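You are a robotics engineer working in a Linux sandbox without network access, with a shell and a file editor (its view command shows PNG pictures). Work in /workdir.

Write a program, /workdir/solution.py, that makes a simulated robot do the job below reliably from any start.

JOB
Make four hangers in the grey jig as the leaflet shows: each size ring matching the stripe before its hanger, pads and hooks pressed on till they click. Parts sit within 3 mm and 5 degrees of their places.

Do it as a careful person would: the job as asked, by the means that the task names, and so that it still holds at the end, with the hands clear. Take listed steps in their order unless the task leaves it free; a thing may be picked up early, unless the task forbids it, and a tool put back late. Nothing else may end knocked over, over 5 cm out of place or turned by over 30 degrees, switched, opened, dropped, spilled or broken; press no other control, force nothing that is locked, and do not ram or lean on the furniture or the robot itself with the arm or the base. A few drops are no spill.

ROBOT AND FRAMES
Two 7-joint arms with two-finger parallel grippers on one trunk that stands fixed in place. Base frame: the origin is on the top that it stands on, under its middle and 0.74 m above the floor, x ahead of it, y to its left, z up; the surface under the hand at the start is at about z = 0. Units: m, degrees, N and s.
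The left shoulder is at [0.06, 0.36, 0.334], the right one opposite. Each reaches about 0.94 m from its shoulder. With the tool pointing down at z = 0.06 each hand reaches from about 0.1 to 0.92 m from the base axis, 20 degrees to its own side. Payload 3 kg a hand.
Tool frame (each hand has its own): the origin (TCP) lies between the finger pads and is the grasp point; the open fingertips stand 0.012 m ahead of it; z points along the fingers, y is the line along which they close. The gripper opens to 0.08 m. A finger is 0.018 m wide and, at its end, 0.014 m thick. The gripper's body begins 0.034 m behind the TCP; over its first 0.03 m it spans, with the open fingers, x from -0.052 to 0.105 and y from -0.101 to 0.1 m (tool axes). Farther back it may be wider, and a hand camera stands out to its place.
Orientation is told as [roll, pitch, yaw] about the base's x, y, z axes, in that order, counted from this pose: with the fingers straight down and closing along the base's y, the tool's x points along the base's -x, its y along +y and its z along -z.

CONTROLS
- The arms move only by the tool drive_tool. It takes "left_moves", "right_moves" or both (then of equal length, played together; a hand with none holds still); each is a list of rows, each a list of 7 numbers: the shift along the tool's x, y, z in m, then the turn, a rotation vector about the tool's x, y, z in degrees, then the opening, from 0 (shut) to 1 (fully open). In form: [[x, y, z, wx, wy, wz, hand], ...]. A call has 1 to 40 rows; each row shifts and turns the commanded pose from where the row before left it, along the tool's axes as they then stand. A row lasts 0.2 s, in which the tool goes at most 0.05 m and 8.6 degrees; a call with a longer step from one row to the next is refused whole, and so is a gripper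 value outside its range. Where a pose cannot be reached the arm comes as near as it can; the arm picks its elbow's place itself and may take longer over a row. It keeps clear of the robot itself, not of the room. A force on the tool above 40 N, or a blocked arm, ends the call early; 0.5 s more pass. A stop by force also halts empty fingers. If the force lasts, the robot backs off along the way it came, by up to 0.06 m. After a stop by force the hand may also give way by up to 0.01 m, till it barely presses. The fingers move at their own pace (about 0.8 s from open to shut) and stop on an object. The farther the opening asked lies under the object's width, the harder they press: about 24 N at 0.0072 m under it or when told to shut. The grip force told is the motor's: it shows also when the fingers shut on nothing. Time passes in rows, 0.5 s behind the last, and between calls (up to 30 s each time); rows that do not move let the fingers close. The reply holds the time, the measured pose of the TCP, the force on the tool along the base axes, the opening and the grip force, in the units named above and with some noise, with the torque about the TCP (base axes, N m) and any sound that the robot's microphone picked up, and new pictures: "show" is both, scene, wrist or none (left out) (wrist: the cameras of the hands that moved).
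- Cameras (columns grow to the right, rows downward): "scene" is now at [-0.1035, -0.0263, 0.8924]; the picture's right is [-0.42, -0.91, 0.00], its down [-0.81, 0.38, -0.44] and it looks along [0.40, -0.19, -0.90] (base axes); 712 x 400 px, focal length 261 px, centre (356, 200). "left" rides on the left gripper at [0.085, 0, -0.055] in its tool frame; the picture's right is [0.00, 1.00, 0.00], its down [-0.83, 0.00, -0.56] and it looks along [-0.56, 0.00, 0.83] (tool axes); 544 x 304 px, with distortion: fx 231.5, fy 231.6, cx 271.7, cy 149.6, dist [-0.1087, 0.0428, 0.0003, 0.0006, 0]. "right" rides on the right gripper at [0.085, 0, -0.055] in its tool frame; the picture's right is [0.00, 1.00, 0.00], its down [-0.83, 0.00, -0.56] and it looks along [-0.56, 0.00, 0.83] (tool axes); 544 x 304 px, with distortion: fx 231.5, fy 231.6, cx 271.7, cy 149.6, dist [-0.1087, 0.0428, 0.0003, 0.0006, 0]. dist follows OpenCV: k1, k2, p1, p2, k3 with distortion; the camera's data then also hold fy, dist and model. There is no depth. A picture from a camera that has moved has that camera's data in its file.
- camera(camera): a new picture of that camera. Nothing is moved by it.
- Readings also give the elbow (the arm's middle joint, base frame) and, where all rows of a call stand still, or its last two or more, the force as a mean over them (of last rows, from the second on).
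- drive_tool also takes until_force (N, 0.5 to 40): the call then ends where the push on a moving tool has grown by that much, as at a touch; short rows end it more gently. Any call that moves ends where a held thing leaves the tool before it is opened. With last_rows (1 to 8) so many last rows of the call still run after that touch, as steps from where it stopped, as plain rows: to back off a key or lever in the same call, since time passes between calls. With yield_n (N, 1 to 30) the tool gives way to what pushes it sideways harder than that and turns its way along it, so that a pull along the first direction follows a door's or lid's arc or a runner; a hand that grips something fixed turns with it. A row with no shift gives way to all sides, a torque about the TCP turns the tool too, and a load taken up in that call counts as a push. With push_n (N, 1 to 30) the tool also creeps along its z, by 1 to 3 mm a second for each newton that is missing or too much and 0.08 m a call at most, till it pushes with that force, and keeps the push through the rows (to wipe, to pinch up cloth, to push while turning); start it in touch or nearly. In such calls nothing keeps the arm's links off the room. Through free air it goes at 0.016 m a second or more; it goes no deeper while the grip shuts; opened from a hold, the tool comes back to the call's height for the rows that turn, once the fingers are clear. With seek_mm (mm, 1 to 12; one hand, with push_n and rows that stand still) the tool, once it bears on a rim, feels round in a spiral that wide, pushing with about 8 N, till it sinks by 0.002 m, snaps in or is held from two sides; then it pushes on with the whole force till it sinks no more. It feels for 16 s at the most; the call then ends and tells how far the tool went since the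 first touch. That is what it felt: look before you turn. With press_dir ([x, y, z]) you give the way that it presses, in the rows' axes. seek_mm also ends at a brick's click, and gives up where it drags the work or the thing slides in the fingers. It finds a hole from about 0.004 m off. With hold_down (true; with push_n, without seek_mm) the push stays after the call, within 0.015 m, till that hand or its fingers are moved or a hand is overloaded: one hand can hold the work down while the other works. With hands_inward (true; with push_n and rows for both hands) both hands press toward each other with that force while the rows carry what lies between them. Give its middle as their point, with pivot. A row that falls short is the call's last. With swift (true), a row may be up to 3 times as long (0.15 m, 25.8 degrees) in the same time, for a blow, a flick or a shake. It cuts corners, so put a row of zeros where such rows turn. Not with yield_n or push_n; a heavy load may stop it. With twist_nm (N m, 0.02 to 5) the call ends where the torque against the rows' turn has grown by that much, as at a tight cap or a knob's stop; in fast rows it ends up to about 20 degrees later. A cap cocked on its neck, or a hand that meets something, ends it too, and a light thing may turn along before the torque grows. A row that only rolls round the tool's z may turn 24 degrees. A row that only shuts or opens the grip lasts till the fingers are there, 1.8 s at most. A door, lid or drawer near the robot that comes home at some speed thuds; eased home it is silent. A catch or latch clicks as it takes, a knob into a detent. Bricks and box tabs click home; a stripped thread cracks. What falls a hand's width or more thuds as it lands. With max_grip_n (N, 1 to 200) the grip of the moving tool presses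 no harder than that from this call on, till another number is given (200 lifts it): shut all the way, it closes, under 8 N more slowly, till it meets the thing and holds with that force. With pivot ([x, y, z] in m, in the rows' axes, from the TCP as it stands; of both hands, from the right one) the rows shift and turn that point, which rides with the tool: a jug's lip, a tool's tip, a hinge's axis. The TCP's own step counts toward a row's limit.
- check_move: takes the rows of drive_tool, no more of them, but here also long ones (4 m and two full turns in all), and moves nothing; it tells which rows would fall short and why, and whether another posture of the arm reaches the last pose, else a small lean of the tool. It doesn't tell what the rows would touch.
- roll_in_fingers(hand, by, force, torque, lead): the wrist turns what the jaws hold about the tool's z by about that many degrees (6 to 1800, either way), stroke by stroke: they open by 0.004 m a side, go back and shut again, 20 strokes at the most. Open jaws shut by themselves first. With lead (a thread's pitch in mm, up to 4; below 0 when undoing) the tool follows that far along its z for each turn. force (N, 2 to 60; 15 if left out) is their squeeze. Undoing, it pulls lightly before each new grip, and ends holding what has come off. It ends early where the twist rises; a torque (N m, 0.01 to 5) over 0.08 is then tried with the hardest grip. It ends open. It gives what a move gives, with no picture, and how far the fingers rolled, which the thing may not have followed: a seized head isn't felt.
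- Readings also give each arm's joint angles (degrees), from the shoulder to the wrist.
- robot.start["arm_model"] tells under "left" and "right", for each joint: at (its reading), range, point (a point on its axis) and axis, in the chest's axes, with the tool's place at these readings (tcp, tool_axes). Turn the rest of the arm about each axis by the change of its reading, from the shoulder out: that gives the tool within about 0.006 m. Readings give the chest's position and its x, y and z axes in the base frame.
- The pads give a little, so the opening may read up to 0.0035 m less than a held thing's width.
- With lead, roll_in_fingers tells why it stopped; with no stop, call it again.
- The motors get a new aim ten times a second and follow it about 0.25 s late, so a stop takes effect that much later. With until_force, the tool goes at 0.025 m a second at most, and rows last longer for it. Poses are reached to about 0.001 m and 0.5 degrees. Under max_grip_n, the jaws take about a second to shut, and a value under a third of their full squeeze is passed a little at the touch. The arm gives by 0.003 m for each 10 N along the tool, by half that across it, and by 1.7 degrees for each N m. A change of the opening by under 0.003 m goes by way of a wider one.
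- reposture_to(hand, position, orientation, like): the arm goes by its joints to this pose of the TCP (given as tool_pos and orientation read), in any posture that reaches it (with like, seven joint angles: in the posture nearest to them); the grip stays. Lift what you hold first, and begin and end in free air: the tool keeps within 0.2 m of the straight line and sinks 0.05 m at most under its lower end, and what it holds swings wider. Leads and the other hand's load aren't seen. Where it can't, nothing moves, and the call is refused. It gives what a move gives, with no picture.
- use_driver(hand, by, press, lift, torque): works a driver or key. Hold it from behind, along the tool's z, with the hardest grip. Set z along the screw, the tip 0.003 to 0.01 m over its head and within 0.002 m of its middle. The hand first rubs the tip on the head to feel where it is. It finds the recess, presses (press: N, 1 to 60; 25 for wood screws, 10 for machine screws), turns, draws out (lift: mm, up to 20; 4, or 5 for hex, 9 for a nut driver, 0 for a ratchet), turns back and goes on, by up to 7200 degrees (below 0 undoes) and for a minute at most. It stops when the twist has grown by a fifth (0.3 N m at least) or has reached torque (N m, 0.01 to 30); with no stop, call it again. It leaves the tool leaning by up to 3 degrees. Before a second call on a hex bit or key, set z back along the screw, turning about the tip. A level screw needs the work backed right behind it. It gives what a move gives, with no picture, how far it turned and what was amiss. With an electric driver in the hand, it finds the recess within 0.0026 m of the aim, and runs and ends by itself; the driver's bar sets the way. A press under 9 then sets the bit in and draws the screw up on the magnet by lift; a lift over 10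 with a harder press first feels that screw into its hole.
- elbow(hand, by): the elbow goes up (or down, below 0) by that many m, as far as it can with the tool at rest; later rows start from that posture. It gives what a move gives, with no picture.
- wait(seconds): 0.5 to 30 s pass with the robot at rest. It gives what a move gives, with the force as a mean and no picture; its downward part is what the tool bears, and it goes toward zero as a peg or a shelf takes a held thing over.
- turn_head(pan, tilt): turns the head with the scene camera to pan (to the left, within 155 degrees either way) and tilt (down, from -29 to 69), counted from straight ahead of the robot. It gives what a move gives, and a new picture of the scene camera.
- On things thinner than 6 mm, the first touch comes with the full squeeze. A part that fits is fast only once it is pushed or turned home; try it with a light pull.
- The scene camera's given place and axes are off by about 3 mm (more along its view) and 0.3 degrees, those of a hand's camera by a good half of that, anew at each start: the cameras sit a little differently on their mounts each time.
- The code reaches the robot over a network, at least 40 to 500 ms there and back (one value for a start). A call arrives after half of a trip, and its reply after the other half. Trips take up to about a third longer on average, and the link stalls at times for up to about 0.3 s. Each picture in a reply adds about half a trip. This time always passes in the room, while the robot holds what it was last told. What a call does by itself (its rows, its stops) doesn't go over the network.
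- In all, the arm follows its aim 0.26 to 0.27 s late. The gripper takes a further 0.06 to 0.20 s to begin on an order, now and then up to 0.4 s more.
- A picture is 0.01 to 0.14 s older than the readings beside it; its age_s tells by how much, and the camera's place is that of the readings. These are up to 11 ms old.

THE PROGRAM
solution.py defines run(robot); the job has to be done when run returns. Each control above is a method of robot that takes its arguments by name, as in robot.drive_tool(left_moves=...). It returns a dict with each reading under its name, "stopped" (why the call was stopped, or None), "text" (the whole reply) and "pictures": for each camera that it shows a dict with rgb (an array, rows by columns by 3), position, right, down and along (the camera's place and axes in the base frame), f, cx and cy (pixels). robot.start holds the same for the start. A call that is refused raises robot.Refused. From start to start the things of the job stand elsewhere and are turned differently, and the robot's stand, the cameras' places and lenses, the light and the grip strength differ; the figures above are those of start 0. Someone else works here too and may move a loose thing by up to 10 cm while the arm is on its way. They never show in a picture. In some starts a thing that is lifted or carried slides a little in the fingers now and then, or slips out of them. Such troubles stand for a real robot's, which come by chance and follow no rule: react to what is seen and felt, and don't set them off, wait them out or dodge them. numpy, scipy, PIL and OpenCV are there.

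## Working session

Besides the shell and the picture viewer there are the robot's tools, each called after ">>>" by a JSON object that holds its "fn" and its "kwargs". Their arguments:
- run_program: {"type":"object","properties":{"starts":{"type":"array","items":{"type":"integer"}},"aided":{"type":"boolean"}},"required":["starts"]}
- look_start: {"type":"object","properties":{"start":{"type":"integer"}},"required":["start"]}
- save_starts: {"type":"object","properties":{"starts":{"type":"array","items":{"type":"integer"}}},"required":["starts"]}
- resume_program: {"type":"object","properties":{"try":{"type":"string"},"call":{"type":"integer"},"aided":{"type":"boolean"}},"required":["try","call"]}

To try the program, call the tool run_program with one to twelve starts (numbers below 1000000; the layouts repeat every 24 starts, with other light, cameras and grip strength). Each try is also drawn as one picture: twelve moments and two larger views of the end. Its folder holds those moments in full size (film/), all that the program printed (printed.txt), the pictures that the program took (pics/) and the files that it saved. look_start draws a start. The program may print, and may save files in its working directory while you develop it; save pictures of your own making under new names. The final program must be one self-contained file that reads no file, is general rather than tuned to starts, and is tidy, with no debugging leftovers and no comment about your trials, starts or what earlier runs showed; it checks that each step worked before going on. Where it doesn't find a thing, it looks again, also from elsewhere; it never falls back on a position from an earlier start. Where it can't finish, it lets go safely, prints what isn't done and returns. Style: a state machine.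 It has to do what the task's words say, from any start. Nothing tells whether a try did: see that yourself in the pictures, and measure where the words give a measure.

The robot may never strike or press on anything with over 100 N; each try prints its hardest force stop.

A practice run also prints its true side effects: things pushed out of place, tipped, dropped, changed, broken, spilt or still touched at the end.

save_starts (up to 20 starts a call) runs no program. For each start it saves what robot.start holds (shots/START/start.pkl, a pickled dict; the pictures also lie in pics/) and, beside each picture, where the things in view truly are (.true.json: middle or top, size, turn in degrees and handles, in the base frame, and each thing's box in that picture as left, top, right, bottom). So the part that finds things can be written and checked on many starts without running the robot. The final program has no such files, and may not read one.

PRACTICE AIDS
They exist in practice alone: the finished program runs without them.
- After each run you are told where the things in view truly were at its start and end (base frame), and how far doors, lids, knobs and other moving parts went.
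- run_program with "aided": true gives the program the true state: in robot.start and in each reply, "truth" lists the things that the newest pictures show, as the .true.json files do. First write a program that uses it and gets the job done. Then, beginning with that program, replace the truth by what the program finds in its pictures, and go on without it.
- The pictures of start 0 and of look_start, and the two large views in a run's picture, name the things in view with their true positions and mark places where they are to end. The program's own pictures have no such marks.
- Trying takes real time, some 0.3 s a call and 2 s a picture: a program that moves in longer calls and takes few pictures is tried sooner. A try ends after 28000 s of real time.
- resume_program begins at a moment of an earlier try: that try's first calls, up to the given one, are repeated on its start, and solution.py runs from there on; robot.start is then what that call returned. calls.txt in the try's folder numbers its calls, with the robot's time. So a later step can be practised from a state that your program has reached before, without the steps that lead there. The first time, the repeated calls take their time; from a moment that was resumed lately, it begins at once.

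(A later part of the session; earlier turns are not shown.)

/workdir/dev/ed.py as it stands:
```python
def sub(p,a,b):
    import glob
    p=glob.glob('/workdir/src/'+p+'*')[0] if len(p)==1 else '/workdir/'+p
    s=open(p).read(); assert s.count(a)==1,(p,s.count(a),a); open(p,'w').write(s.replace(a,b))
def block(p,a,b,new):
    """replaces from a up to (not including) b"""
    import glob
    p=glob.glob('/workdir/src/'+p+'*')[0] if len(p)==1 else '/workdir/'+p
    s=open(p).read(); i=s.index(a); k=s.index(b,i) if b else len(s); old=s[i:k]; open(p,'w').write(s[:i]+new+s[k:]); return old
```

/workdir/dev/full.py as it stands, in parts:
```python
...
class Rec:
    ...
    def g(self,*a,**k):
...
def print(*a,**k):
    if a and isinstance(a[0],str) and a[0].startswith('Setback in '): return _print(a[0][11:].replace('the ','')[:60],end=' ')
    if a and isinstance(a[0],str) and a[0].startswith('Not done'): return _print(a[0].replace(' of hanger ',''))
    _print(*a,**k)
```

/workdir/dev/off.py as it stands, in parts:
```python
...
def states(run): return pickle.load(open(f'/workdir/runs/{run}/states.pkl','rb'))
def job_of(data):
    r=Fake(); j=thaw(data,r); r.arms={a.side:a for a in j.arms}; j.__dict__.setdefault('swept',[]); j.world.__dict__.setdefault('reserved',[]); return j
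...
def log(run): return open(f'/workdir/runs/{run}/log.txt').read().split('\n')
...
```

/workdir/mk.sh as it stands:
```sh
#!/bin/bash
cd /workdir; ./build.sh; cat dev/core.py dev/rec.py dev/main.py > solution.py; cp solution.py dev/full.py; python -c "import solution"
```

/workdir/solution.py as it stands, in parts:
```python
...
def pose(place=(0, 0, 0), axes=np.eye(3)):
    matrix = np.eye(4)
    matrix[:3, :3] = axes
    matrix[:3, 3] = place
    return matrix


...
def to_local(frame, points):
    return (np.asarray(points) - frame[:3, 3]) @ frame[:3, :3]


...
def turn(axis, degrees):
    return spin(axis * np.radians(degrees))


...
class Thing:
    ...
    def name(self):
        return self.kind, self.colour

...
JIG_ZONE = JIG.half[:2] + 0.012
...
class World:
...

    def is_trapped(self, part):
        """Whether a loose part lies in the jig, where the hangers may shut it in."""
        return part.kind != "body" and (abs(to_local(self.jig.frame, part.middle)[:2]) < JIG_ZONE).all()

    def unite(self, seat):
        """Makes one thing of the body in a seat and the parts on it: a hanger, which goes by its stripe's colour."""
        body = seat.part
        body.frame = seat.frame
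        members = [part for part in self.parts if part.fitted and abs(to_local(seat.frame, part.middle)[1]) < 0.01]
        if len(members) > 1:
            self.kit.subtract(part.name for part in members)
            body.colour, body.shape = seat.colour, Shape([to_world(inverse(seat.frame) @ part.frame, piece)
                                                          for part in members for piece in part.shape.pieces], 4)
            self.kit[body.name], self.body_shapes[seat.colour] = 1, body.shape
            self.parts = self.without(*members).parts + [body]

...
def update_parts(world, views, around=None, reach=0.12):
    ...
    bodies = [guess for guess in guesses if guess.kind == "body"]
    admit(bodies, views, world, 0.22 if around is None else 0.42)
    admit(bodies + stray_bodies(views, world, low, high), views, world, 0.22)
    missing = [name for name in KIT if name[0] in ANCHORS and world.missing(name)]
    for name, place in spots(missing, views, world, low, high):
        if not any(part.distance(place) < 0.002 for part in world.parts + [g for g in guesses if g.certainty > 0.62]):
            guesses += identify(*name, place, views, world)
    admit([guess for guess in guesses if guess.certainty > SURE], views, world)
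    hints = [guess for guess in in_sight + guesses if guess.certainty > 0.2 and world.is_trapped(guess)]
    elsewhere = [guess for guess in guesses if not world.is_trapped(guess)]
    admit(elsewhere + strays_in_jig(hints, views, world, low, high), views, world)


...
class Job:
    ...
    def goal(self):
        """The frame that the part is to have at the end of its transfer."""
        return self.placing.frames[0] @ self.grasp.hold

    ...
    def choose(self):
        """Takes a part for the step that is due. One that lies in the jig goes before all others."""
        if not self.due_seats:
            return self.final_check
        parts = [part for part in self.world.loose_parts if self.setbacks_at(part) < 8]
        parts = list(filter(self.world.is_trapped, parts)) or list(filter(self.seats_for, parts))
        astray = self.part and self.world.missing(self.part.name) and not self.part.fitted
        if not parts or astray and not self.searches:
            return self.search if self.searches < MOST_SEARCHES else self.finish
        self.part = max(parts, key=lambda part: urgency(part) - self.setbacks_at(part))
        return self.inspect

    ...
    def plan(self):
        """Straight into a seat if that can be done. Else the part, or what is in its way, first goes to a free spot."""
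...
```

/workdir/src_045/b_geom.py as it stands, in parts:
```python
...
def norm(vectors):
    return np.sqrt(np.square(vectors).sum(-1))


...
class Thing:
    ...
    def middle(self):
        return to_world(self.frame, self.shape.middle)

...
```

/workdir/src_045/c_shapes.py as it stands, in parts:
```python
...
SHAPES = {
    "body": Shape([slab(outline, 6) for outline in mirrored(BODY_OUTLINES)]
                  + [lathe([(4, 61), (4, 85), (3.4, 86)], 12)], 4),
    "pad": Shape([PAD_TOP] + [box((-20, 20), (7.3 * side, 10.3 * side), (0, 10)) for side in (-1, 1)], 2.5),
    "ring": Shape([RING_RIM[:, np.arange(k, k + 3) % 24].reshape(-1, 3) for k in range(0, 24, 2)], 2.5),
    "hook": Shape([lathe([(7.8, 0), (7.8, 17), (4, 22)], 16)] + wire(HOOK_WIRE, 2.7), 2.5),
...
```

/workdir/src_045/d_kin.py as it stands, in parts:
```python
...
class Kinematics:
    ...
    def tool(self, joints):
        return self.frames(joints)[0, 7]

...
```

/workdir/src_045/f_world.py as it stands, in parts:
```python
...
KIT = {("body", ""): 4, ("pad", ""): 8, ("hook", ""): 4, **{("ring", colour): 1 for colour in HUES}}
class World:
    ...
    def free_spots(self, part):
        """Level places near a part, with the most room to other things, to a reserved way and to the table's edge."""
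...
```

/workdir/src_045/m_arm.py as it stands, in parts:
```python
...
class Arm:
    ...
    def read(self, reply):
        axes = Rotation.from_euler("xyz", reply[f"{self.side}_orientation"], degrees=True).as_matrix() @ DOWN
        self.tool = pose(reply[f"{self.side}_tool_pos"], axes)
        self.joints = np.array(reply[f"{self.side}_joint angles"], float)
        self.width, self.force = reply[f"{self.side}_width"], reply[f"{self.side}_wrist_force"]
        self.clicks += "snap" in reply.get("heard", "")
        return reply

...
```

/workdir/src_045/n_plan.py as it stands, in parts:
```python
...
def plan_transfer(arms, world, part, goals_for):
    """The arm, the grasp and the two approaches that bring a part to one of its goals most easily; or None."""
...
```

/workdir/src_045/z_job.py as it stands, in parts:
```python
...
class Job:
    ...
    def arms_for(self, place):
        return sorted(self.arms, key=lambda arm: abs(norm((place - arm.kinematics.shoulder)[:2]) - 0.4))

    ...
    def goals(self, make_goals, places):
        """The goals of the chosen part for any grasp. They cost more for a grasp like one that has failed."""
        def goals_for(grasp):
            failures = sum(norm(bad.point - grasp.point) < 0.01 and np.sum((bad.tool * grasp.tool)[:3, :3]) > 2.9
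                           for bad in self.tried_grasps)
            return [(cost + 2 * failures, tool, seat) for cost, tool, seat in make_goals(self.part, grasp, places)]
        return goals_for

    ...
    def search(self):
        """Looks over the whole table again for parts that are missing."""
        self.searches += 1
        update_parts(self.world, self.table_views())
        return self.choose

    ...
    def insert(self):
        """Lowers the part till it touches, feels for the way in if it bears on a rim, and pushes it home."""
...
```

View /workdir/v/b.png

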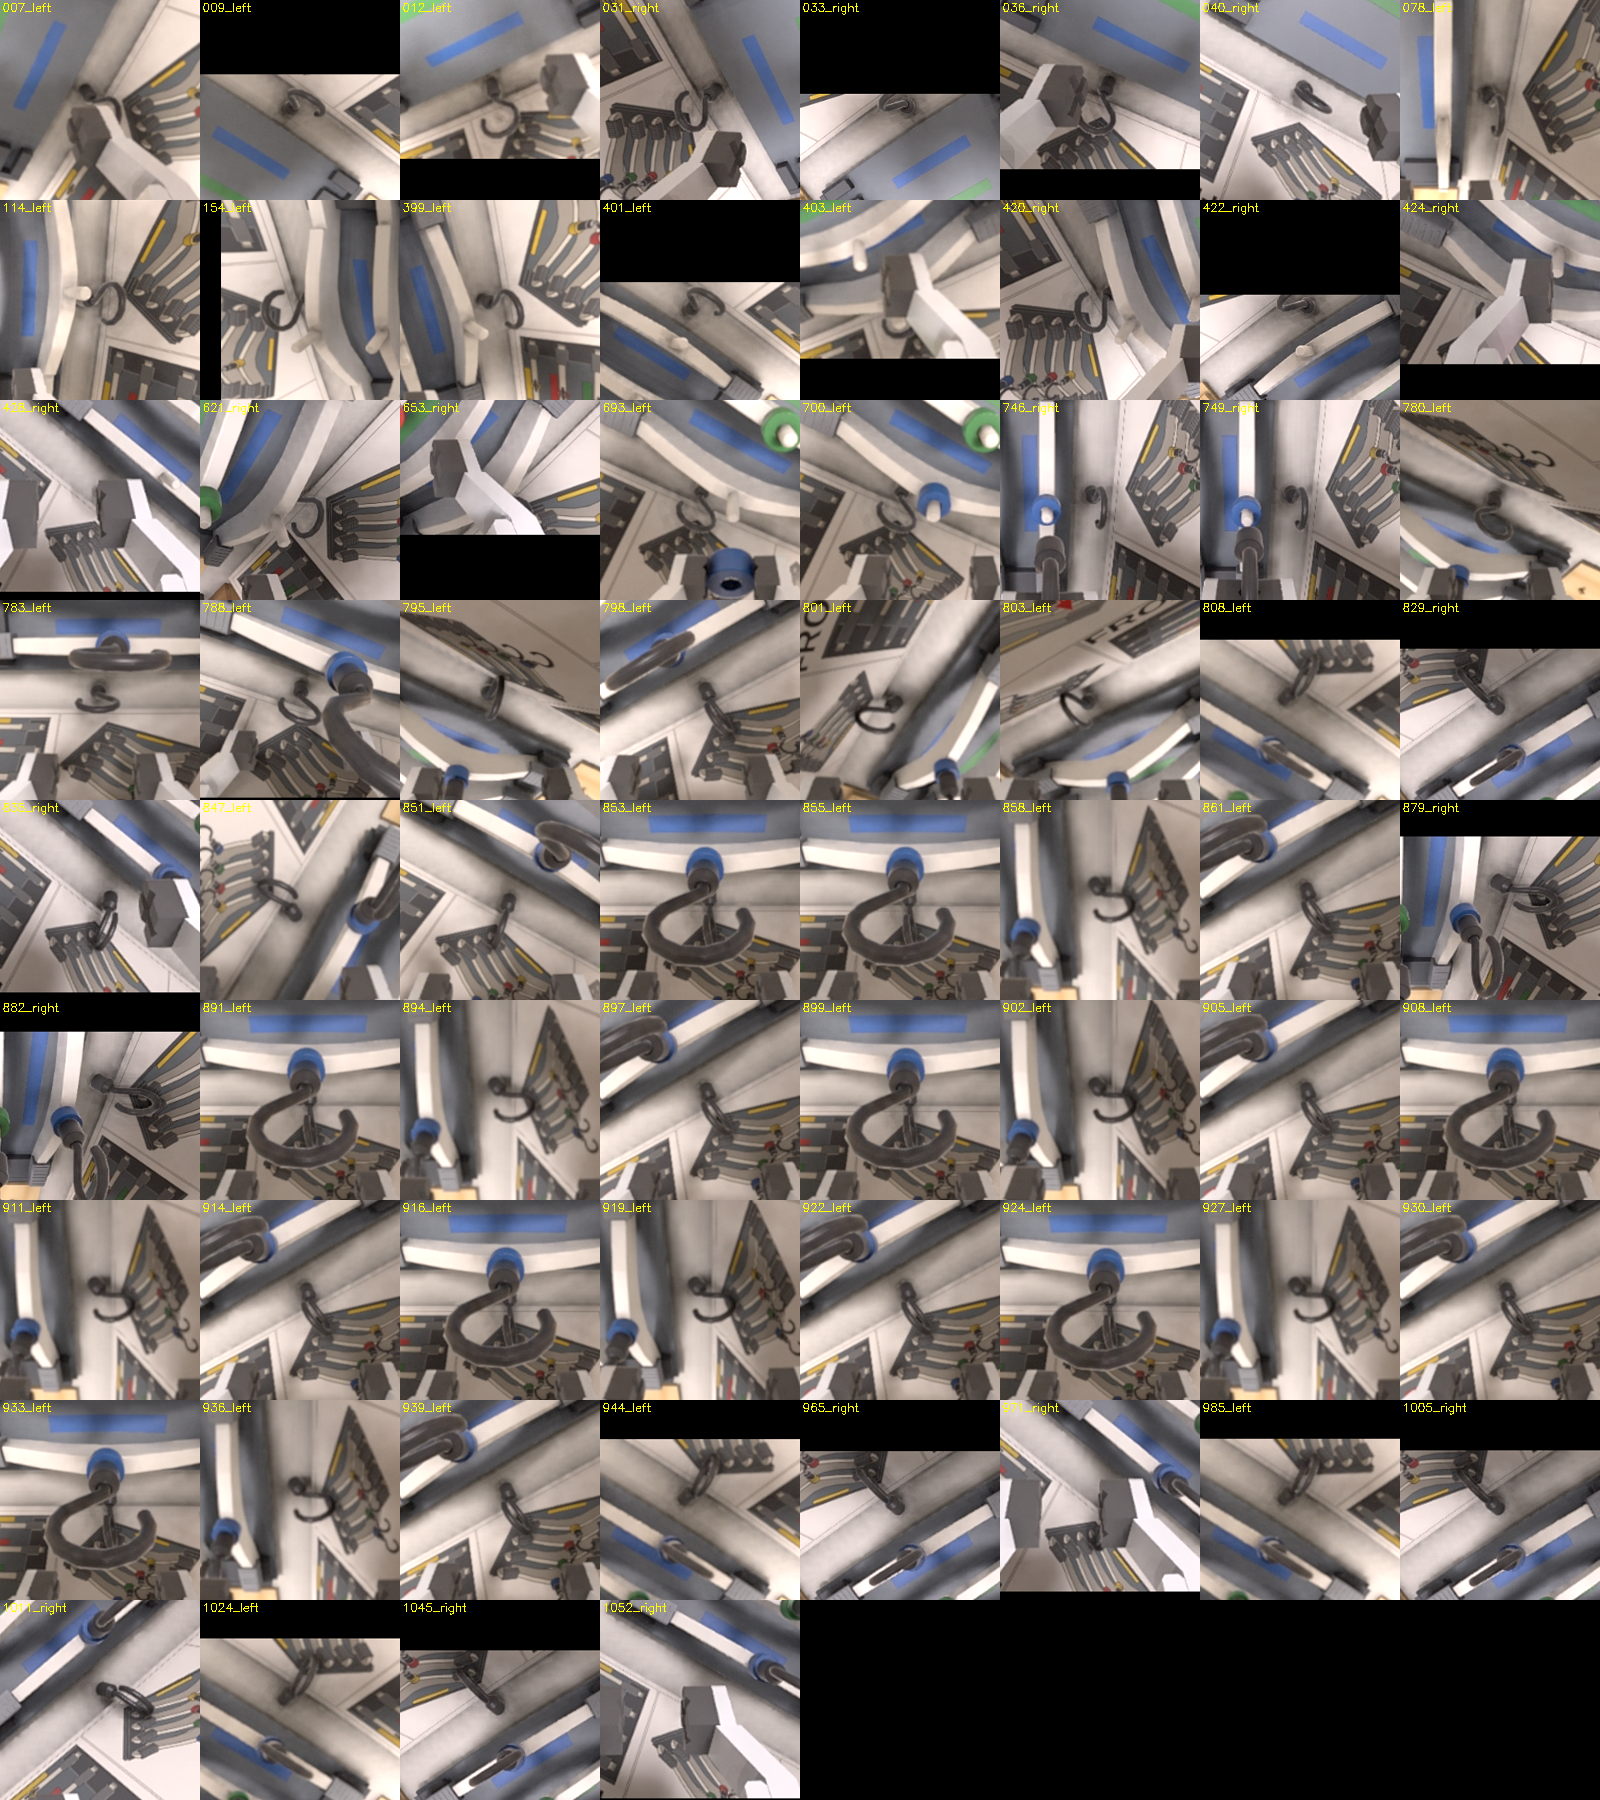

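```bash
cd /workdir; for r in $(ls -d runs/*start20 runs/*start44 runs/*start68 runs/*start92 runs/*start116 2>/dev/null); do echo "== $r"; [ -f $r/log.txt ] && grep "#" $r/log.txt | grep hook | cut -c1-200 | head -24; done; sed -n 786,796p runs/045_start308/calls.txt; cat src/c_shapes.py
```

```text
== runs/026_start20
== runs/028_start20
== runs/029_start44
# plan > inspect cpu3.9 hook[ 0.471 -0.162  0.035] yaw59 tilt0 c0.61  
# inspect > plan cpu0.7 hook[ 0.472 -0.162  0.035] yaw59 tilt0 c0.59 TRUE d[0.1 0.5 0.2] yaw59 tilt0 
# plan > pick cpu3.7 hook[ 0.472 -0.162  0.035] yaw59 tilt0 c0.59  right w35 open51 roughTrue lean[0, 0] -> STAGE [ 0.32  -0.11   0.008]
# pick > lift cpu0.0 hook[ 0.472 -0.162  0.035] yaw59 tilt0 c0.59  
# lift > carry cpu0.0 hook[ 0.472 -0.162  0.035] yaw59 tilt0 c0.59  
# check_hold > None cpu0.0 hook[ 0.32  -0.111  0.119] yaw60 tilt0 c0.59 TRUE d[ 4.  -1.3 -1. ] yaw-11 tilt17 
# check_hold > None cpu0.0 hook[ 0.321 -0.11   0.078] yaw60 tilt5 c0.59 TRUE d[ 4.3 -1.2 -0.7] yaw-11 tilt17 
# carry > set_down cpu0.0 hook[ 0.321 -0.11   0.078] yaw60 tilt5 c0.59  
# set_down > release cpu0.0 hook[ 0.321 -0.11   0.078] yaw60 tilt5 c0.59  
# release > choose cpu0.0 hook[ 0.32  -0.111  0.043] yaw60 tilt0 c0.59 TRUE d[ 4.6  0.3 34.2] yaw-11 tilt17 
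# plan > inspect cpu3.7 hook[ 0.43  -0.253  0.043] yaw-16 tilt0 c0.63  
# inspect > plan cpu0.9 hook[ 0.43  -0.253  0.043] yaw-14 tilt0 c0.64 TRUE d[-58.9 133.3 -18.8] yaw-2 tilt76 
# plan > pick cpu2.0 hook[ 0.43  -0.253  0.043] yaw-14 tilt0 c0.64  right w5 open21 roughFalse lean[12, 12] -> STAGE [ 0.38  -0.21   0.008]
# pick > lift cpu0.0 hook[ 0.43  -0.253  0.043] yaw-14 tilt0 c0.64  
# lift > carry cpu0.0 hook[ 0.43  -0.253  0.043] yaw-14 tilt0 c0.64  
# check_hold > None cpu0.0 hook[ 0.379 -0.21   0.12 ] yaw0 tilt0 c0.64 TRUE d[ -8.4  90.  -96. ] yaw-2 tilt76 
# check_hold > None cpu0.0 hook[ 0.38  -0.211  0.078] yaw-0 tilt1 c0.64 TRUE d[ -9.4  90.8 -54.2] yaw-2 tilt76 
# carry > set_down cpu0.1 hook[ 0.38  -0.211  0.078] yaw-0 tilt1 c0.64  
# set_down > release cpu0.0 hook[ 0.38  -0.211  0.078] yaw-0 tilt1 c0.64  
# release > choose cpu0.0 hook[ 0.38  -0.211  0.043] yaw-0 tilt0 c0.64 TRUE d[ -9.4  90.6 -18.8] yaw-2 tilt76 
== runs/033_start68
# plan > inspect cpu5.2 hook[ 0.43  -0.253  0.043] yaw-15 tilt0 c0.69  
# inspect > plan cpu0.8 hook[ 0.43  -0.253  0.043] yaw-15 tilt0 c0.68 TRUE d[42.4 90.7 -7.8] yaw59 tilt0 
# plan > pick cpu1.8 hook[ 0.43  -0.253  0.043] yaw-15 tilt0 c0.68  left w5 open21 roughFalse lean[12, 12] -> STAGE [ 0.32  -0.23   0.008]
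# pick > lift cpu0.2 hook[ 0.43  -0.253  0.043] yaw-15 tilt0 c0.68  
# lift > carry cpu0.0 hook[ 0.43  -0.253  0.043] yaw-15 tilt0 c0.68  
# check_hold > None cpu0.0 hook[ 0.319 -0.23   0.119] yaw-0 tilt0 c0.68 TRUE d[153.5  67.6 -84.2] yaw59 tilt0 
# check_hold > None cpu0.0 hook[ 0.318 -0.229  0.076] yaw-1 tilt1 c0.68 TRUE d[154.4  67.1 -40.9] yaw59 tilt0 
# carry > set_down cpu0.1 hook[ 0.318 -0.229  0.076] yaw-1 tilt1 c0.68  
# set_down > release cpu0.0 hook[ 0.318 -0.229  0.076] yaw-1 tilt1 c0.68  
# release > choose cpu0.0 hook[ 0.32  -0.23   0.043] yaw0 tilt0 c0.68 TRUE d[152.   68.   -7.8] yaw59 tilt0 
# choose > inspect cpu0.0 hook[ 0.162 -0.151  0.035] yaw156 tilt0 c0.73  
# inspect > plan cpu0.3 hook[ 0.162 -0.151  0.035] yaw157 tilt0 c0.69 TRUE d[309.7 -11.4   0.2] yaw59 tilt0 
# plan > pick cpu2.8 hook[ 0.162 -0.151  0.035] yaw157 tilt0 c0.69  left w5 open21 roughFalse lean[31, 31] -> hook of hanger 1 [0.419 0.14  0.086]
# pick > lift cpu0.2 hook[ 0.162 -0.151  0.035] yaw157 tilt0 c0.69  
# lift > carry cpu0.0 hook[ 0.162 -0.151  0.035] yaw157 tilt0 c0.69  
# check_hold > None cpu0.0 hook[0.419 0.139 0.196] yaw-90 tilt0 c0.69 TRUE d[  48.2   -9.4 -161.3] yaw89 tilt0 
# check_hold > None cpu0.0 hook[0.419 0.139 0.157] yaw-90 tilt1 c0.69 TRUE d[  48.2   -8.8 -121.8] yaw89 tilt0 
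# carry > insert cpu0.1 hook[0.419 0.139 0.157] yaw-90 tilt1 c0.69  
# insert > release cpu0.0 hook[0.419 0.139 0.157] yaw-90 tilt1 c0.69  
# release > choose cpu0.0 hook[0.419 0.14  0.121] yaw-90 tilt0 c0.69 TRUE d[ 48.  -10.4 -85.8] yaw89 tilt0 
# choose > inspect cpu0.0 hook[ 0.32  -0.23   0.043] yaw0 tilt0 c0.68  
# inspect > plan cpu0.3 hook[ 0.321 -0.231  0.043] yaw1 tilt0 c0.70 TRUE d[150.9  68.8  -7.8] yaw59 tilt0 
# plan > pick cpu0.6 hook[ 0.321 -0.231  0.043] yaw1 tilt0 c0.70  right w5 open21 roughFalse lean[12, 12] -> hook of hanger 2 [0.363 0.14  0.086]
# pick > lift cpu0.0 hook[ 0.321 -0.231  0.043] yaw1 tilt0 c0.70  
== runs/034_start68
== runs/038_start116
# plan > inspect cpu0.8 hook[ 0.162 -0.152  0.035] yaw157 tilt0 c0.71  
# inspect > plan cpu1.3 hook[ 0.162 -0.151  0.035] yaw157 tilt0 c0.68 TRUE d[309.9 -10.8   0.2] yaw59 tilt0 
# plan > pick cpu5.5 hook[ 0.162 -0.151  0.035] yaw157 tilt0 c0.68  left w5 open21 roughFalse lean[31, 31] -> STAGE [ 0.36  -0.11   0.008]
# pick > lift cpu0.0 hook[ 0.162 -0.151  0.035] yaw157 tilt0 c0.68  
# lift > carry cpu0.0 hook[ 0.162 -0.151  0.035] yaw157 tilt0 c0.68  
# check_hold > None cpu0.0 hook[ 0.361 -0.11   0.121] yaw135 tilt0 c0.68 TRUE d[110.8 -52.1 -85.8] yaw59 tilt0 
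# check_hold > None cpu0.0 hook[ 0.36  -0.11   0.078] yaw135 tilt1 c0.68 TRUE d[111.9 -51.8 -43.4] yaw59 tilt0 
# carry > set_down cpu0.1 hook[ 0.36  -0.11   0.078] yaw135 tilt1 c0.68  
# set_down > release cpu0.0 hook[ 0.36  -0.11   0.078] yaw135 tilt1 c0.68  
# release > choose cpu0.0 hook[ 0.359 -0.109  0.043] yaw135 tilt0 c0.68 TRUE d[112.8 -52.7  -7.8] yaw59 tilt0 
# plan > inspect cpu6.6 hook[ 0.429 -0.252  0.043] yaw-15 tilt0 c0.69  
# inspect > plan cpu0.4 hook[ 0.43  -0.253  0.043] yaw-15 tilt0 c0.62 TRUE d[42.4 91.3 -7.8] yaw59 tilt0 
# plan > pick cpu1.7 hook[ 0.43  -0.253  0.043] yaw-15 tilt0 c0.62  right w5 open21 roughFalse lean[12, 12] -> STAGE [ 0.28  -0.17   0.008]
# pick > lift cpu0.0 hook[ 0.43  -0.253  0.043] yaw-15 tilt0 c0.62  
# lift > carry cpu0.0 hook[ 0.43  -0.253  0.043] yaw-15 tilt0 c0.62  
# check_hold > None cpu0.0 hook[ 0.28 -0.17  0.12] yaw-0 tilt0 c0.62 TRUE d[191.9   7.7 -84.8] yaw59 tilt0 
# check_hold > None cpu0.0 hook[ 0.28  -0.17   0.077] yaw0 tilt0 c0.62 TRUE d[191.7   7.9 -42.1] yaw59 tilt0 
# carry > set_down cpu0.1 hook[ 0.28  -0.17   0.077] yaw0 tilt0 c0.62  
# set_down > release cpu0.0 hook[ 0.28  -0.17   0.077] yaw0 tilt0 c0.62  
# release > choose cpu0.0 hook[ 0.281 -0.17   0.043] yaw-0 tilt0 c0.62 TRUE d[191.4   8.5  -7.8] yaw59 tilt0 
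# plan > inspect cpu1.8 hook[ 0.281 -0.17   0.043] yaw-0 tilt0 c0.62  
# inspect > plan cpu0.6 hook[ 0.28  -0.17   0.043] yaw-1 tilt0 c0.62 TRUE d[191.6   8.2  -7.8] yaw59 tilt0 
# plan > pick cpu1.8 hook[ 0.28  -0.17   0.043] yaw-1 tilt0 c0.62  right w5 open21 roughFalse lean[12, 12] -> STAGE [ 0.34  -0.23   0.008]
# pick > lift cpu0.1 hook[ 0.28  -0.17   0.043] yaw-1 tilt0 c0.62  
786 1478.8 s camera
787 1482.6 s reposture_to
788 1485.7 s reposture_to
789 1485.7 s camera
790 1489.6 s reposture_to
791 1489.7 s camera
792 1508.5 s reposture_to
793 1508.6 s camera
794 1511.1 s reposture_to
795 1513.1 s reposture_to
796 1513.2 s camera
# ------------------------------------------------------------------------- the kit, the station and the hand (mm)

def mirrored(outlines):
    return [[(side * x, z) for x, z in outline] for outline in outlines for side in (-1, 1)]


BODY_OUTLINES = [[(0, 34), (30, 30), (30, 56), (14, 62), (0, 62)],
                 [(30, 30), (60, 15), (60, 42.4), (40, 52.2), (30, 56)],
                 [(60, 15), (78.5, 8), (78.5, 33), (60, 42.4)],
                 [(78.5, 8), (100, 0), (121.5, 0), (121.5, 28), (78.5, 28)],
                 [(121.5, 0), (128, 0), (130, 4), (130, 20), (126, 30), (122, 32), (121.5, 28)]]
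HOOK_WIRE = [(0, 21), (0, 27.2), (14.2, 40.8), (16.9, 48.5), (15.8, 56.1), (11.3, 62.8), (4.8, 66.5), (-2.7, 67),
             (-9.5, 64.3), (-14.7, 58.8), (-17, 51.4), (-16, 44.3)]
PAD_TOP = np.vstack([box((-20, 20), (-10.3, 10.3), (10,)), box((-20, 20), (-10, 10), (17,))])
RIB_PITCH = 6
RING_RIM = lathe([(11, 0), (11, 12), (4.6, 0), (4.6, 12)], 24).reshape(4, 24, 3)

SHAPES = {
    "body": Shape([slab(outline, 6) for outline in mirrored(BODY_OUTLINES)]
                  + [lathe([(4, 61), (4, 85), (3.4, 86)], 12)], 4),
    "pad": Shape([PAD_TOP] + [box((-20, 20), (7.3 * side, 10.3 * side), (0, 10)) for side in (-1, 1)], 2.5),
    "ring": Shape([RING_RIM[:, np.arange(k, k + 3) % 24].reshape(-1, 3) for k in range(0, 24, 2)], 2.5),
    "hook": Shape([lathe([(7.8, 0), (7.8, 17), (4, 22)], 16)] + wire(HOOK_WIRE, 2.7), 2.5),
}
PART_BALLS = {
    "body": np.array([(x, 0, 50 - 0.33 * abs(x), 24) for x in range(-120, 121, 24)] + [(0, 0, 74, 14)]) * MM,
    "pad": np.array([(-10, 0, 9, 17), (10, 0, 9, 17)]) * MM,
    "ring": np.array([(0, 0, 6, 13)]) * MM,
    "hook": np.array([(0, 0, 12, 15), (0, 0, 50, 22)]) * MM,
}

# Places on a body. A hook in its place lies in the body's plane, its tip to the left as on the leaflet.
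PAD_SEATS = [pose((x, 0, 0.018)) for x in (-0.1, 0.1)]
RING_SEAT = pose((0, 0, 0.062))
HOOK_SEAT = pose((0, 0, 0.074))
ACROSS = turn(Z, -90)

# The jig's frame lies on the table under its middle; x runs from each stripe to its slot.
SLOT_X = (np.arange(4) - 1.5) * 0.056
STRIPE_X = SLOT_X - 0.016
STRIPE_Z = 0.0124
STRIPES = Shape([box((-7, 7), (-50, 50), (-0.1, 0)) + (x, 0, STRIPE_Z) for x in STRIPE_X], 5)
JIG_SLOTS = [pose((x, 0, 0.012), ACROSS) for x in SLOT_X]
JIG_BLOCKS = [(-104, -90.5), (-77.5, -34.5), (-21.5, 21.5), (34.5, 77.5), (90.5, 104)]
JIG = Shape([box((-108, 108), (-140, 140), (0, 12))]
            + [box(xs, (95 * side, 131 * side), (12, 22)) for xs in JIG_BLOCKS for side in (-1, 1)]
            + [box((-104, 104), (131 * side, 139 * side), (12, 22)) for side in (-1, 1)], 8)
JIG_ZONE = JIG.half[:2] + 0.012

BOARD_TOP = 0.008
RACK_SLOTS = [pose((x, 0, BOARD_TOP), ACROSS) for x in (-0.043, 0.001, 0.045, 0.089)]
RACK_BLOCKS = [(-63, -51), (-36, -7), (8, 37), (52, 81), (96, 109)]
RACK = Shape([box((-125, 125), (-140, 140), (0, 8))]
             + [box(xs, (95 * side, 132 * side), (8, 16)) for xs in RACK_BLOCKS for side in (-1, 1)]
             + [box((-63, 109), (132 * side, 138 * side), (8, 16)) for side in (-1, 1)], 8)
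BOARD = Shape([box((-110, 110), (-140, 140), (0, 8))]
              + [lathe([(6, 8), (6, 20)], 8) + (0.068, y, 0) for y in (-0.102, -0.034, 0.034, 0.102)], 8)

# The table top and the room round it, in the jig's frame.
TABLE_SPAN = np.array([(-0.385, -0.6), (0.16, 0.6)])
TABLE = Shape([box((-900, 900), (-1300, 1300), (-200, 0))], 500)
CLUTTER = Shape([box((-385, 165), (-600, 600), (0, 90))], 500)
LEAFLET = Shape([slab([(158, 0), (307, 262), (370, 262), (370, 0)], 235)], 10)
BOXES = Shape([box((160, 365), (237 * side, 602 * side), (0, 60)) for side in (-1, 1)], 8)
CLOTHES = Shape([slab([(172, 60), (221, 125), (360, 125), (360, 60)], 172) + (0, 0.42 * side, 0) for side in (-1, 1)]
                + [box((159, 172), (237 * side, 602 * side), (56, 60)) for side in (-1, 1)], 8)
WALLS = Shape([box((360, 600), (-1300, 1300), (0, 1500)), box((-900, 600), (-1300, -1150), (0, 1500))], 500)
SHELF = Shape([slab([(115, 715), (370, 585), (370, 1300), (115, 1300)], 1300)], 500)
RAIL = Shape([box((30, 125), (615, 1300), (0, 850))], 500)

# The robot's fixed parts: the head's post, and an arm's column with the room that a held part and a hand leave it.
POST = Shape([lathe([(52, 0), (52, 48), (40, 72)], 12), box((-110, 82), (-26, 26), (68, 116))]
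             + wire([(-20, 100), (-150, 950)], 32), 8)
COLUMN = Shape([np.vstack([lathe([(74, 0), (74, 25), (60, 140)], 12), box((-155, -30), (-90, 90), (0, 25))]),
                lathe([(58, 140), (58, 333)], 12)], 10)
COLUMN_GUARD = Shape([lathe([(99.2, 30), (99.2, 160)], 64)], 20)
KEEP_OUT = Shape([lathe([(106, 45), (106, 333)], 32)], 40)

# The robot insists on this much extra room round its arms.
SELF_ROOM = 0.024

FINGERTIP = box((-9, 9), (0,), (12,))
PALM = [np.vstack([box((-15, 15), (-98, 98), (-34,)), box((-22, 22), (-104, 104), (-48, -125))]),
        box((-31, 31), (-50, 50), (-105, -50)),
        box((-53, -31), (-20, 20), (-84, -48)),
        slab([(75, -64), (95, -51), (109, -71), (89, -85)], 14),
        slab([(30, -100), (30, -89), (82, -70), (85, -80)], 8),
        lathe([(46, -180), (46, -105)], 10)]


@lru_cache(maxsize=None)
def hand_shape(opening_mm, with_palm=True):
    half = opening_mm / 2
    fingers = []
    for side in (-1, 1):
        fingers.append(box((-9, 9), (side * half, side * (half + 14)), (-6, 12)))
        fingers.append(np.vstack([box((-9, 9), (side * (half + 8), side * (half + 14)), (-6,)),
                                  box((-11, 11), (side * (half + 8), side * (half + 27)), (-22, -34))]))
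    return Shape(fingers + (PALM if with_palm else []), 6)


def hand_at(frame, opening, with_palm=True):
    return Thing("hand", hand_shape(round(opening / MM), with_palm), frame)


# The hand camera's place and axes (right, down, along) in the tool's frame.
CAMERA_MOUNT = pose((0.0851, 0, -0.0556), np.column_stack([Y, turn(Y, -34.2) @ -X, turn(Y, -34.2) @ Z]))
```

```bash
cd /workdir/dev; export OMP_NUM_THREADS=1 OPENBLAS_NUM_THREADS=1; for r in 029_start44 033_start68 038_start116; do echo == $r; grep "#" ../runs/$r/log.txt | grep "hook\[ *0.46[5-9] *0.1[23]" | cut -c1-200; done; cat > /tmp/t.py <<'EOF'
import sys; sys.path.insert(0,'/workdir/dev')
from off import *
seen={}
for r in sorted(glob.glob('/workdir/runs/*/log.txt'))[::-1]:
    run=r.split('/')[-2]; lay=int(run.split('start')[1])%24
    for l in open(r):
        m=re.search(r'plan > pick .*?(pad|ring|hook)\w*\[ *([-\d.]+) +([-\d.]+) +([-\d.]+) *\](.*)',l)
        if m and float(m[2])>.445 and int(run[:3])>=33:
            seen.setdefault(run,[]).append((m[1],float(m[2]),float(m[3]),m[5][:110]))
for run,L in sorted(seen.items(),key=lambda k:int(k[0].split('start')[1])%24)):
    t=open(f'/workdir/runs/{run}/log.txt').read(); m=re.search(r'body of hanger \d \[ *[-\d.]+ +([-\d.]+)',t)
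    if not m: continue
    y=float(m[1])
    for k in L:
        if abs(k[2]-y)<.19: print(int(run.split('start')[1])%24,run,k[0],round(k[1]-.335,3),round(k[2]-y,3),k[3])
EOF
python /tmp/t.py
```

```text
== 029_start44
== 033_start68
# choose > inspect cpu0.0 hook[0.466 0.13  0.035] yaw90 tilt0 c0.53  
# inspect > plan cpu2.9 hook[0.466 0.13  0.035] yaw88 tilt0 c0.55 TRUE d[ 0.5 -0.5  0.2] yaw89 tilt0 
# plan > pick cpu11.7 hook[0.466 0.13  0.035] yaw88 tilt0 c0.55  left w35 open51 roughTrue lean[12, 12] -> STAGE [ 0.3   -0.13   0.008]
# pick > lift cpu0.2 hook[0.466 0.13  0.035] yaw88 tilt0 c0.55  
# lift > carry cpu0.0 hook[0.466 0.13  0.035] yaw88 tilt0 c0.55  
== 038_start116
# choose > inspect cpu0.0 hook[0.467 0.13  0.035] yaw90 tilt0 c0.53  
# inspect > plan cpu2.8 hook[0.467 0.13  0.035] yaw89 tilt0 c0.59 TRUE d[0.3 0.3 0.2] yaw89 tilt0 
# plan > pick cpu12.9 hook[0.467 0.13  0.035] yaw89 tilt0 c0.59  left w37 open53 roughTrue lean[12, 12] -> STAGE [ 0.302 -0.131  0.008]
# pick > lift cpu0.2 hook[0.467 0.13  0.035] yaw89 tilt0 c0.59  
# lift > carry cpu0.0 hook[0.467 0.13  0.035] yaw89 tilt0 c0.59    File "/tmp/t.py", line 10
    for run,L in sorted(seen.items(),key=lambda k:int(k[0].split('start')[1])%24)):
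                                                                                 ^
SyntaxError: unmatched ')'
```

```bash
cd /workdir/dev; export OMP_NUM_THREADS=1 OPENBLAS_NUM_THREADS=1; sed -i 's/%24)):/%24):/' /tmp/t.py; python /tmp/t.py; nproc; grep -h "plan > pick" ../runs/0[34]*/log.txt | grep -c "hook.*roughTrue"; for f in ../runs/0[34]*/log.txt; do grep "#" $f | grep -A6 "plan > pick.*hook.*tilt[0-9] .*roughTrue" | grep TROUBLE | sed "s|^|$f |" | cut -c1-200; done
```

```text
1 043_start121 pad 0.119 -0.179  yaw78 tilt90 c0.59  right w40 open56 roughFalse lean[24, 50] -> STAGE [0.339 0.382 0.017]
1 042_start121 pad 0.119 -0.179  yaw78 tilt90 c0.57  right w40 open56 roughFalse lean[24, 50] -> STAGE [0.339 0.381 0.017]
1 035_start73 pad 0.12 -0.179  yaw77 tilt90 c0.46  right w40 open56 roughFalse lean[0, 33] -> STAGE [0.345 0.386 0.017]
9 043_start129 ring 0.122 -0.097  yaw108 tilt0 c0.67  right w22 open31 roughFalse lean[0, 0] -> ring of hanger 2 [0.363 0.04  0.074]
9 043_start129 ring 0.122 -0.096  yaw134 tilt0 c0.68  right w22 open31 roughFalse lean[0, 0] -> ring of hanger 2 [0.363 0.04  0.074]
20 038_start116 hook 0.132 -0.01  yaw89 tilt0 c0.59  left w37 open53 roughTrue lean[12, 12] -> STAGE [ 0.302 -0.131  0.008]
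20 033_start68 hook 0.131 -0.01  yaw88 tilt0 c0.55  left w35 open51 roughTrue lean[12, 12] -> STAGE [ 0.3   -0.13   0.008]
21 038_start117 pad 0.122 -0.185  yaw135 tilt21 c0.47  right w45 open61 roughTrue lean[0, 0] -> STAGE [ 0.26  -0.093  0.012]
21 033_start69 pad 0.121 -0.186  yaw-46 tilt21 c0.50  right w45 open61 roughTrue lean[0, 0] -> STAGE [ 0.378 -0.073  0.012]
1
11
```

```bash
cd /workdir/dev; export OMP_NUM_THREADS=1 OPENBLAS_NUM_THREADS=1; cat rec.py | head -80; cat > /tmp/t.py <<'EOF'
import sys; sys.path.insert(0,'/workdir/dev')
from off import *
S=states('038_start116')
def up(j):
    w=j.world
    w.__dict__.setdefault('kit',Counter(KIT)); w.__dict__.setdefault('body_shapes',{'':SHAPES['body']})
    for s in j.seats:
        if hasattr(s,'name'): s.kind,s.colour=s.name
    return j
last=None
for k,n,d in S:
    if n!='choose': continue
    j=up(job_of(d)); done=sum(bool(s.part) for s in j.seats)
    if done in(0,4,16,17) and done!=last:
        last=done
        p=[p for p in j.world.parts if p.kind=='hook' and norm(p.middle[:2]-(.467,.13))<.01]
        if not p: print(done,'not known'); continue
        p=j.part=p[0]; t=time.time()
        r=plan_transfer(j.arms_for(p.middle),j.world,p,j.goals(spot_goals,j.world.free_spots(p)))
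        if r: a,g,pk,pl=r; print(done,round(p.certainty,2),a.side,'w',g.width,g.rough,'cost',g.cost,'slant',g.slant,g.tool[:3,3],g.tool[:3,1],time.time()-t)
        else: print(done,None)
EOF
python /tmp/t.py
```

```text
import pickle, time as _time
class Rec:
    """dev only: records pictures with readings"""
    def __init__(s,robot):
        s._r=robot; s.start=robot.start; s.Refused=robot.Refused; s.n=0; s.last=robot.start; s.t0=_time.time(); s.c0=_time.process_time()
        if 'arm_model' not in s.start:
            s.start=dict(robot.wait(seconds=.5)); s.start['pictures']={}
            rng=[[-164,164],[-99,99],[-164,164],[6,174],[-164,164],[-33,179],[-209,119]]
            s.start['arm_model']={h:{'point':[[.06,y,0]],'range':rng} for h,y in(('left',.36),('right',-.36))}
        s.log=open('log.txt','w')
    def __getattr__(s,name):
        f=getattr(s._r,name)
        def call(**k):
            s.n+=1
            try: r=f(**k)
            except s.Refused as e:
                print(s.n,name,'REFUSED',e,k.get('hand'),np.round(k.get('like',[])).astype(int).tolist(),file=s.log,flush=True); raise
            if 'left_width' in r: s.last={a:b for a,b in r.items() if a not in('pictures','truth','text')}
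            for c,p in (r.get('pictures') or {}).items():
                d={a:b for a,b in p.items() if a!='rgb'}; d['png']=cv2.imencode('.png',np.asarray(p['rgb']))[1]; d['truth']=r.get('truth'); d['read']=s.last; d['cam']=c
                pickle.dump(d,open(f'p{s.n:04d}.pkl','wb'))
            h=k.get('hand') or k.get('camera') or ('left' if 'left_moves' in k else 'right')
            ex={a:b for a,b in r.items() if not a.startswith(('left_','right_','chest','head ','time','text','stopped','pictures','truth','stops','every')) and 'allow' not in a}
            o={a:b for a,b in k.items() if a not in('left_moves','right_moves','hand','position','orientation','like','camera','press_dir')}
            print(s.n,name[:5],h[0],o or '',*[r.get(a,'') for a in('time_s',h+'_tool_pos',h+'_orientation',h+'_wrist_force',h+'_width')],(r.get('stopped') or '')[:110],ex or '',(f"off{abs(np.subtract(k['like'],r[h+'_joint angles'])).max():.0f} "+str(np.round(r[h+'_joint angles']).astype(int).tolist())) if name=='reposture_to' else '',file=s.log,flush=True)
            s.reply=r
            if r.get('pictures'): s.truth=r.get('truth')
            return r
        return call
    def note(s,*a): print('#',*a,file=s.log,flush=True)
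0 0.53 left w 0.0156 False cost 4.79040818071522 slant 44.00000024279795 [0.467 0.131 0.017] [ 0.347 -0.938  0.   ] 7.045172452926636
4 0.53 left w 0.034650098502358076 True cost 6.465009850254734 slant 0.00011459347208369784 [0.467 0.131 0.063] [-0.504  0.864  0.   ] 5.69182562828064
16 0.53 left w 0.034650098502358076 True cost 6.465009850254734 slant 0.00011459347208369784 [0.467 0.131 0.063] [-0.504  0.864  0.   ] 6.045030117034912
17 0.53 left w 0.03700737073871595 True cost 6.908288089544435 slant 11.99999975788842 [0.467 0.131 0.063] [-0.347  0.938  0.   ] 7.110534429550171
```

```bash
cd /workdir; python - <<'EOF'
import cv2,numpy as np
ims=[cv2.resize(cv2.imread(f'/workdir/runs/045_start308/pics/{n}_left.png'),None,fx=1.4,fy=1.4,interpolation=cv2.INTER_CUBIC) for n in (783,788,795,801)]
cv2.imwrite('/workdir/v/b.png',np.vstack([np.hstack(ims[:2]),np.hstack(ims[2:])]))
EOF
cat runs/045_start308/pics/788_left.json | tr -d ' \n'; echo; grep -n -B3 -A8 "drive_tool" runs/045_start308/calls.txt | tail -22
```

```text
{"position":[0.4004,0.1055,0.1705],"right":[-0.3436,0.9391,0.0001],"down":[0.8686,0.3177,0.3802],"along":[0.3571,0.1308,-0.9249],"f":231.5,"cx":271.7,"cy":149.6,"fy":231.6,"dist":[-0.1087,0.0428,0.0003,0.0006,0],"model":"radial","age_s":0.029}
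811:811 1560.0 s drive_tool
812:812 1562.0 s drive_tool
813:813 1563.2 s drive_tool
814-814 1565.2 s reposture_to
815-815 1566.8 s reposture_to
816-816 1566.9 s camera
817-817 1567.0 s check_move
818:818 1569.0 s drive_tool
819-819 1569.1 s camera
820:820 1570.3 s drive_tool
821:821 1573.5 s drive_tool
822:822 1575.7 s drive_tool
823:823 1577.1 s drive_tool
824:824 1578.3 s drive_tool
825-825 1581.5 s reposture_to
826-826 1584.6 s reposture_to
827-827 1587.5 s reposture_to
828-828 1587.6 s camera
829-829 1590.3 s reposture_to
830-830 1592.3 s reposture_to
831-831 1592.3 s camera
832-832 1595.4 s reposture_to
```

View /workdir/v/b.png

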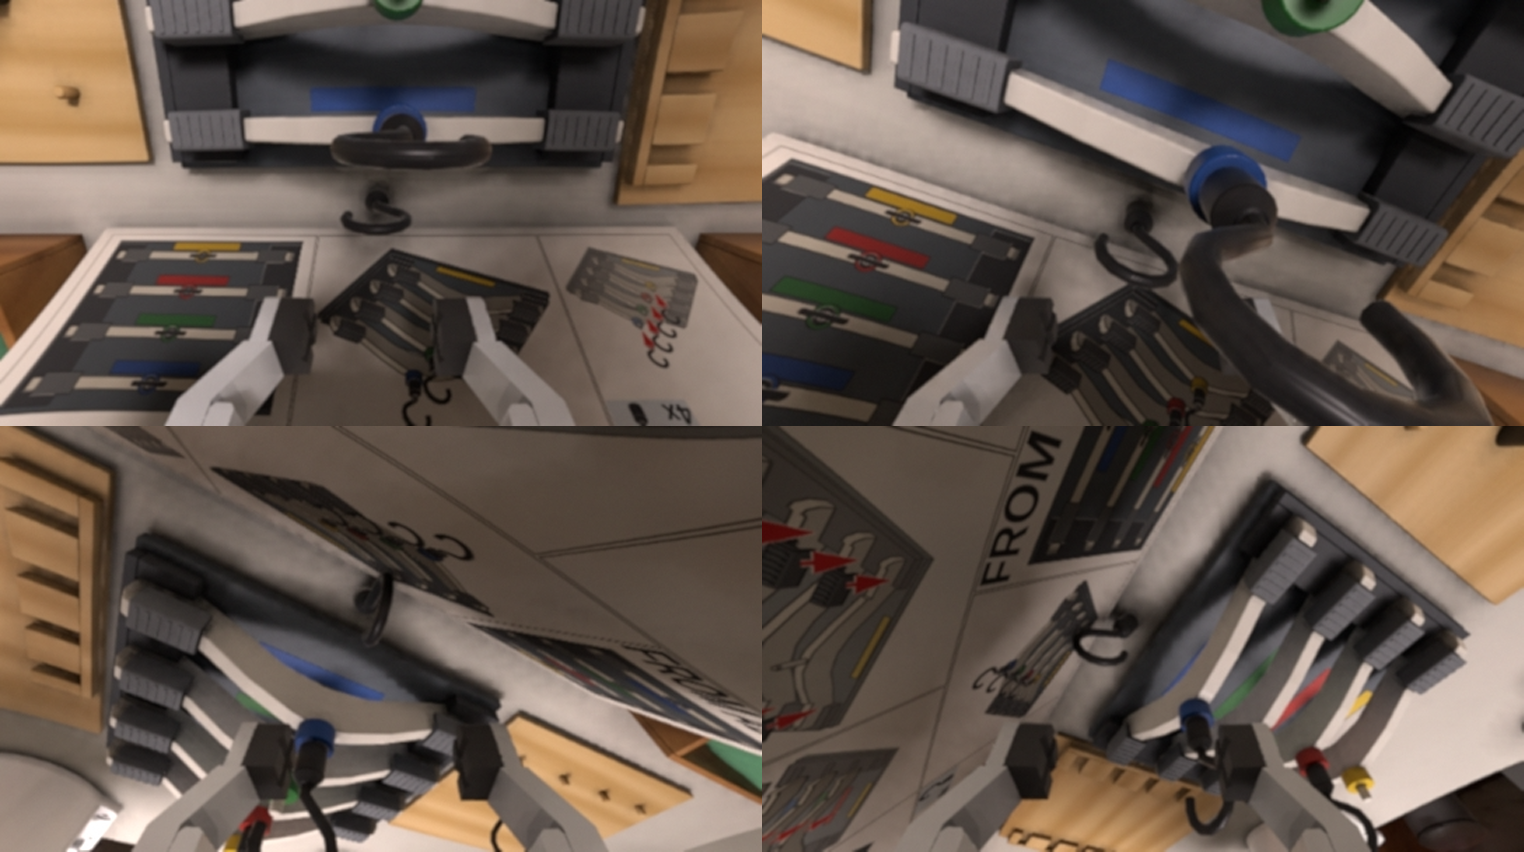

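```bash
cd /workdir/dev; export OMP_NUM_THREADS=1 OPENBLAS_NUM_THREADS=1; cat > /tmp/e.py <<'EOF'
import sys; sys.path.insert(0,'/workdir/dev')
from ed import *
block('f','    def is_trapped(self, part):','    def unite(', '''    def is_trapped(self, part):
        """Whether a loose part lies in the jig or between it and the leaflet, where the hangers may shut it in."""
        ahead, aside, _ = to_local(self.jig.frame, part.middle)
        return part.kind != "body" and ahead > -JIG_ZONE[0] and abs(aside) < JIG_ZONE[1]

    def is_in_jig(self, part):
        return self.is_trapped(part) and to_local(self.jig.frame, part.middle)[0] < JIG_ZONE[0]

''')
sub('i','guess.certainty > 0.2 and world.is_trapped(guess)]','guess.certainty > 0.2 and world.is_in_jig(guess)]')
sub('i','if not world.is_trapped(guess)]','if not world.is_in_jig(guess)]')
sub('z','One that lies in the jig goes before all others.','One that the hangers may shut in goes before all others.')
EOF
python /tmp/e.py; cd ..; cp solution.py /tmp/keep.py; ./mk.sh; cp /tmp/keep.py solution.py; cd dev; python lint.py; cat > /tmp/t.py <<'EOF'
import sys; sys.path.insert(0,'/workdir/dev')
from off import *
S=states('038_start116')
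def up(j):
    w=j.world
    w.__dict__.setdefault('kit',Counter(KIT)); w.__dict__.setdefault('body_shapes',{'':SHAPES['body']})
    cols={}
    for s in j.seats:
        if s.name[0]=='ring': cols[s.label[-1]]=s.name[1]
    for s in j.seats: s.kind,s.colour=s.name[0],cols[s.label[-1]]; del s.name
    return j
j=up(job_of([s for s in S if s[1]=='choose'][0][2]))
print(j.choose().__name__, j.part.kind, j.part.middle)
print(j.plan().__name__, j.part.kind, j.arm.side, j.grasp.width, j.grasp.rough, j.goal[:3,3], j.goal[:3,2])
# leaning hook with three hooks fitted: lift-out
for k,n,d in S:
    if n=='choose':
        j=up(job_of(d))
        if sum(bool(s.part) for s in j.seats)==17: break
p=[p for p in j.world.parts if p.kind=='hook' and norm(p.middle[:2]-(.467,.13))<.01][0]
p.frame=pose((.474,.13,.003),turn(Y,25)@turn(Z,0))
print(j.choose().__name__, j.part.kind, j.part.middle)
t=time.time(); s=j.plan(); print(s.__name__,time.time()-t)
if s.__name__=='plan_lift_out': s=s(); print(s.__name__, j.part.name, j.grasp.point, j.goal[:3,3],j.goal[:3,0],time.time()-t)
EOF
python /tmp/t.py
```

```text
unused []
lines 2560 >120: 0 >128: [] 120
['                print(f"Setback in {state.__name__}: {trouble}")', '        print("Not done: " + ", ".join(undone) if undone else "All four hangers are made.")']
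inspect hook [0.467 0.13  0.035]
pick hook left 0.0156 False [ 0.34  -0.09   0.008] [ 0. -0.  1.]
inspect hook [0.489 0.13  0.035]
plan_lift_out 15.93718957901001Traceback (most recent call last):
  File "/tmp/t.py", line 24, in <module>
    if s.__name__=='plan_lift_out': s=s(); print(s.__name__, j.part.name, j.grasp.point, j.goal[:3,3],j.goal[:3,0],time.time()-t)
                                      ~^^
  File "/workdir/dev/full.py", line 2623, in g
    if not hasattr(r,'note'): return f(self,*a,**k)
                                     ~^^^^^^^^^^^^^
  File "/workdir/dev/full.py", line 2389, in plan_lift_out
    raise Trouble(f"the {trapped.kind} is shut in by the hangers")
full.Trouble: the hook is shut in by the hangers
```

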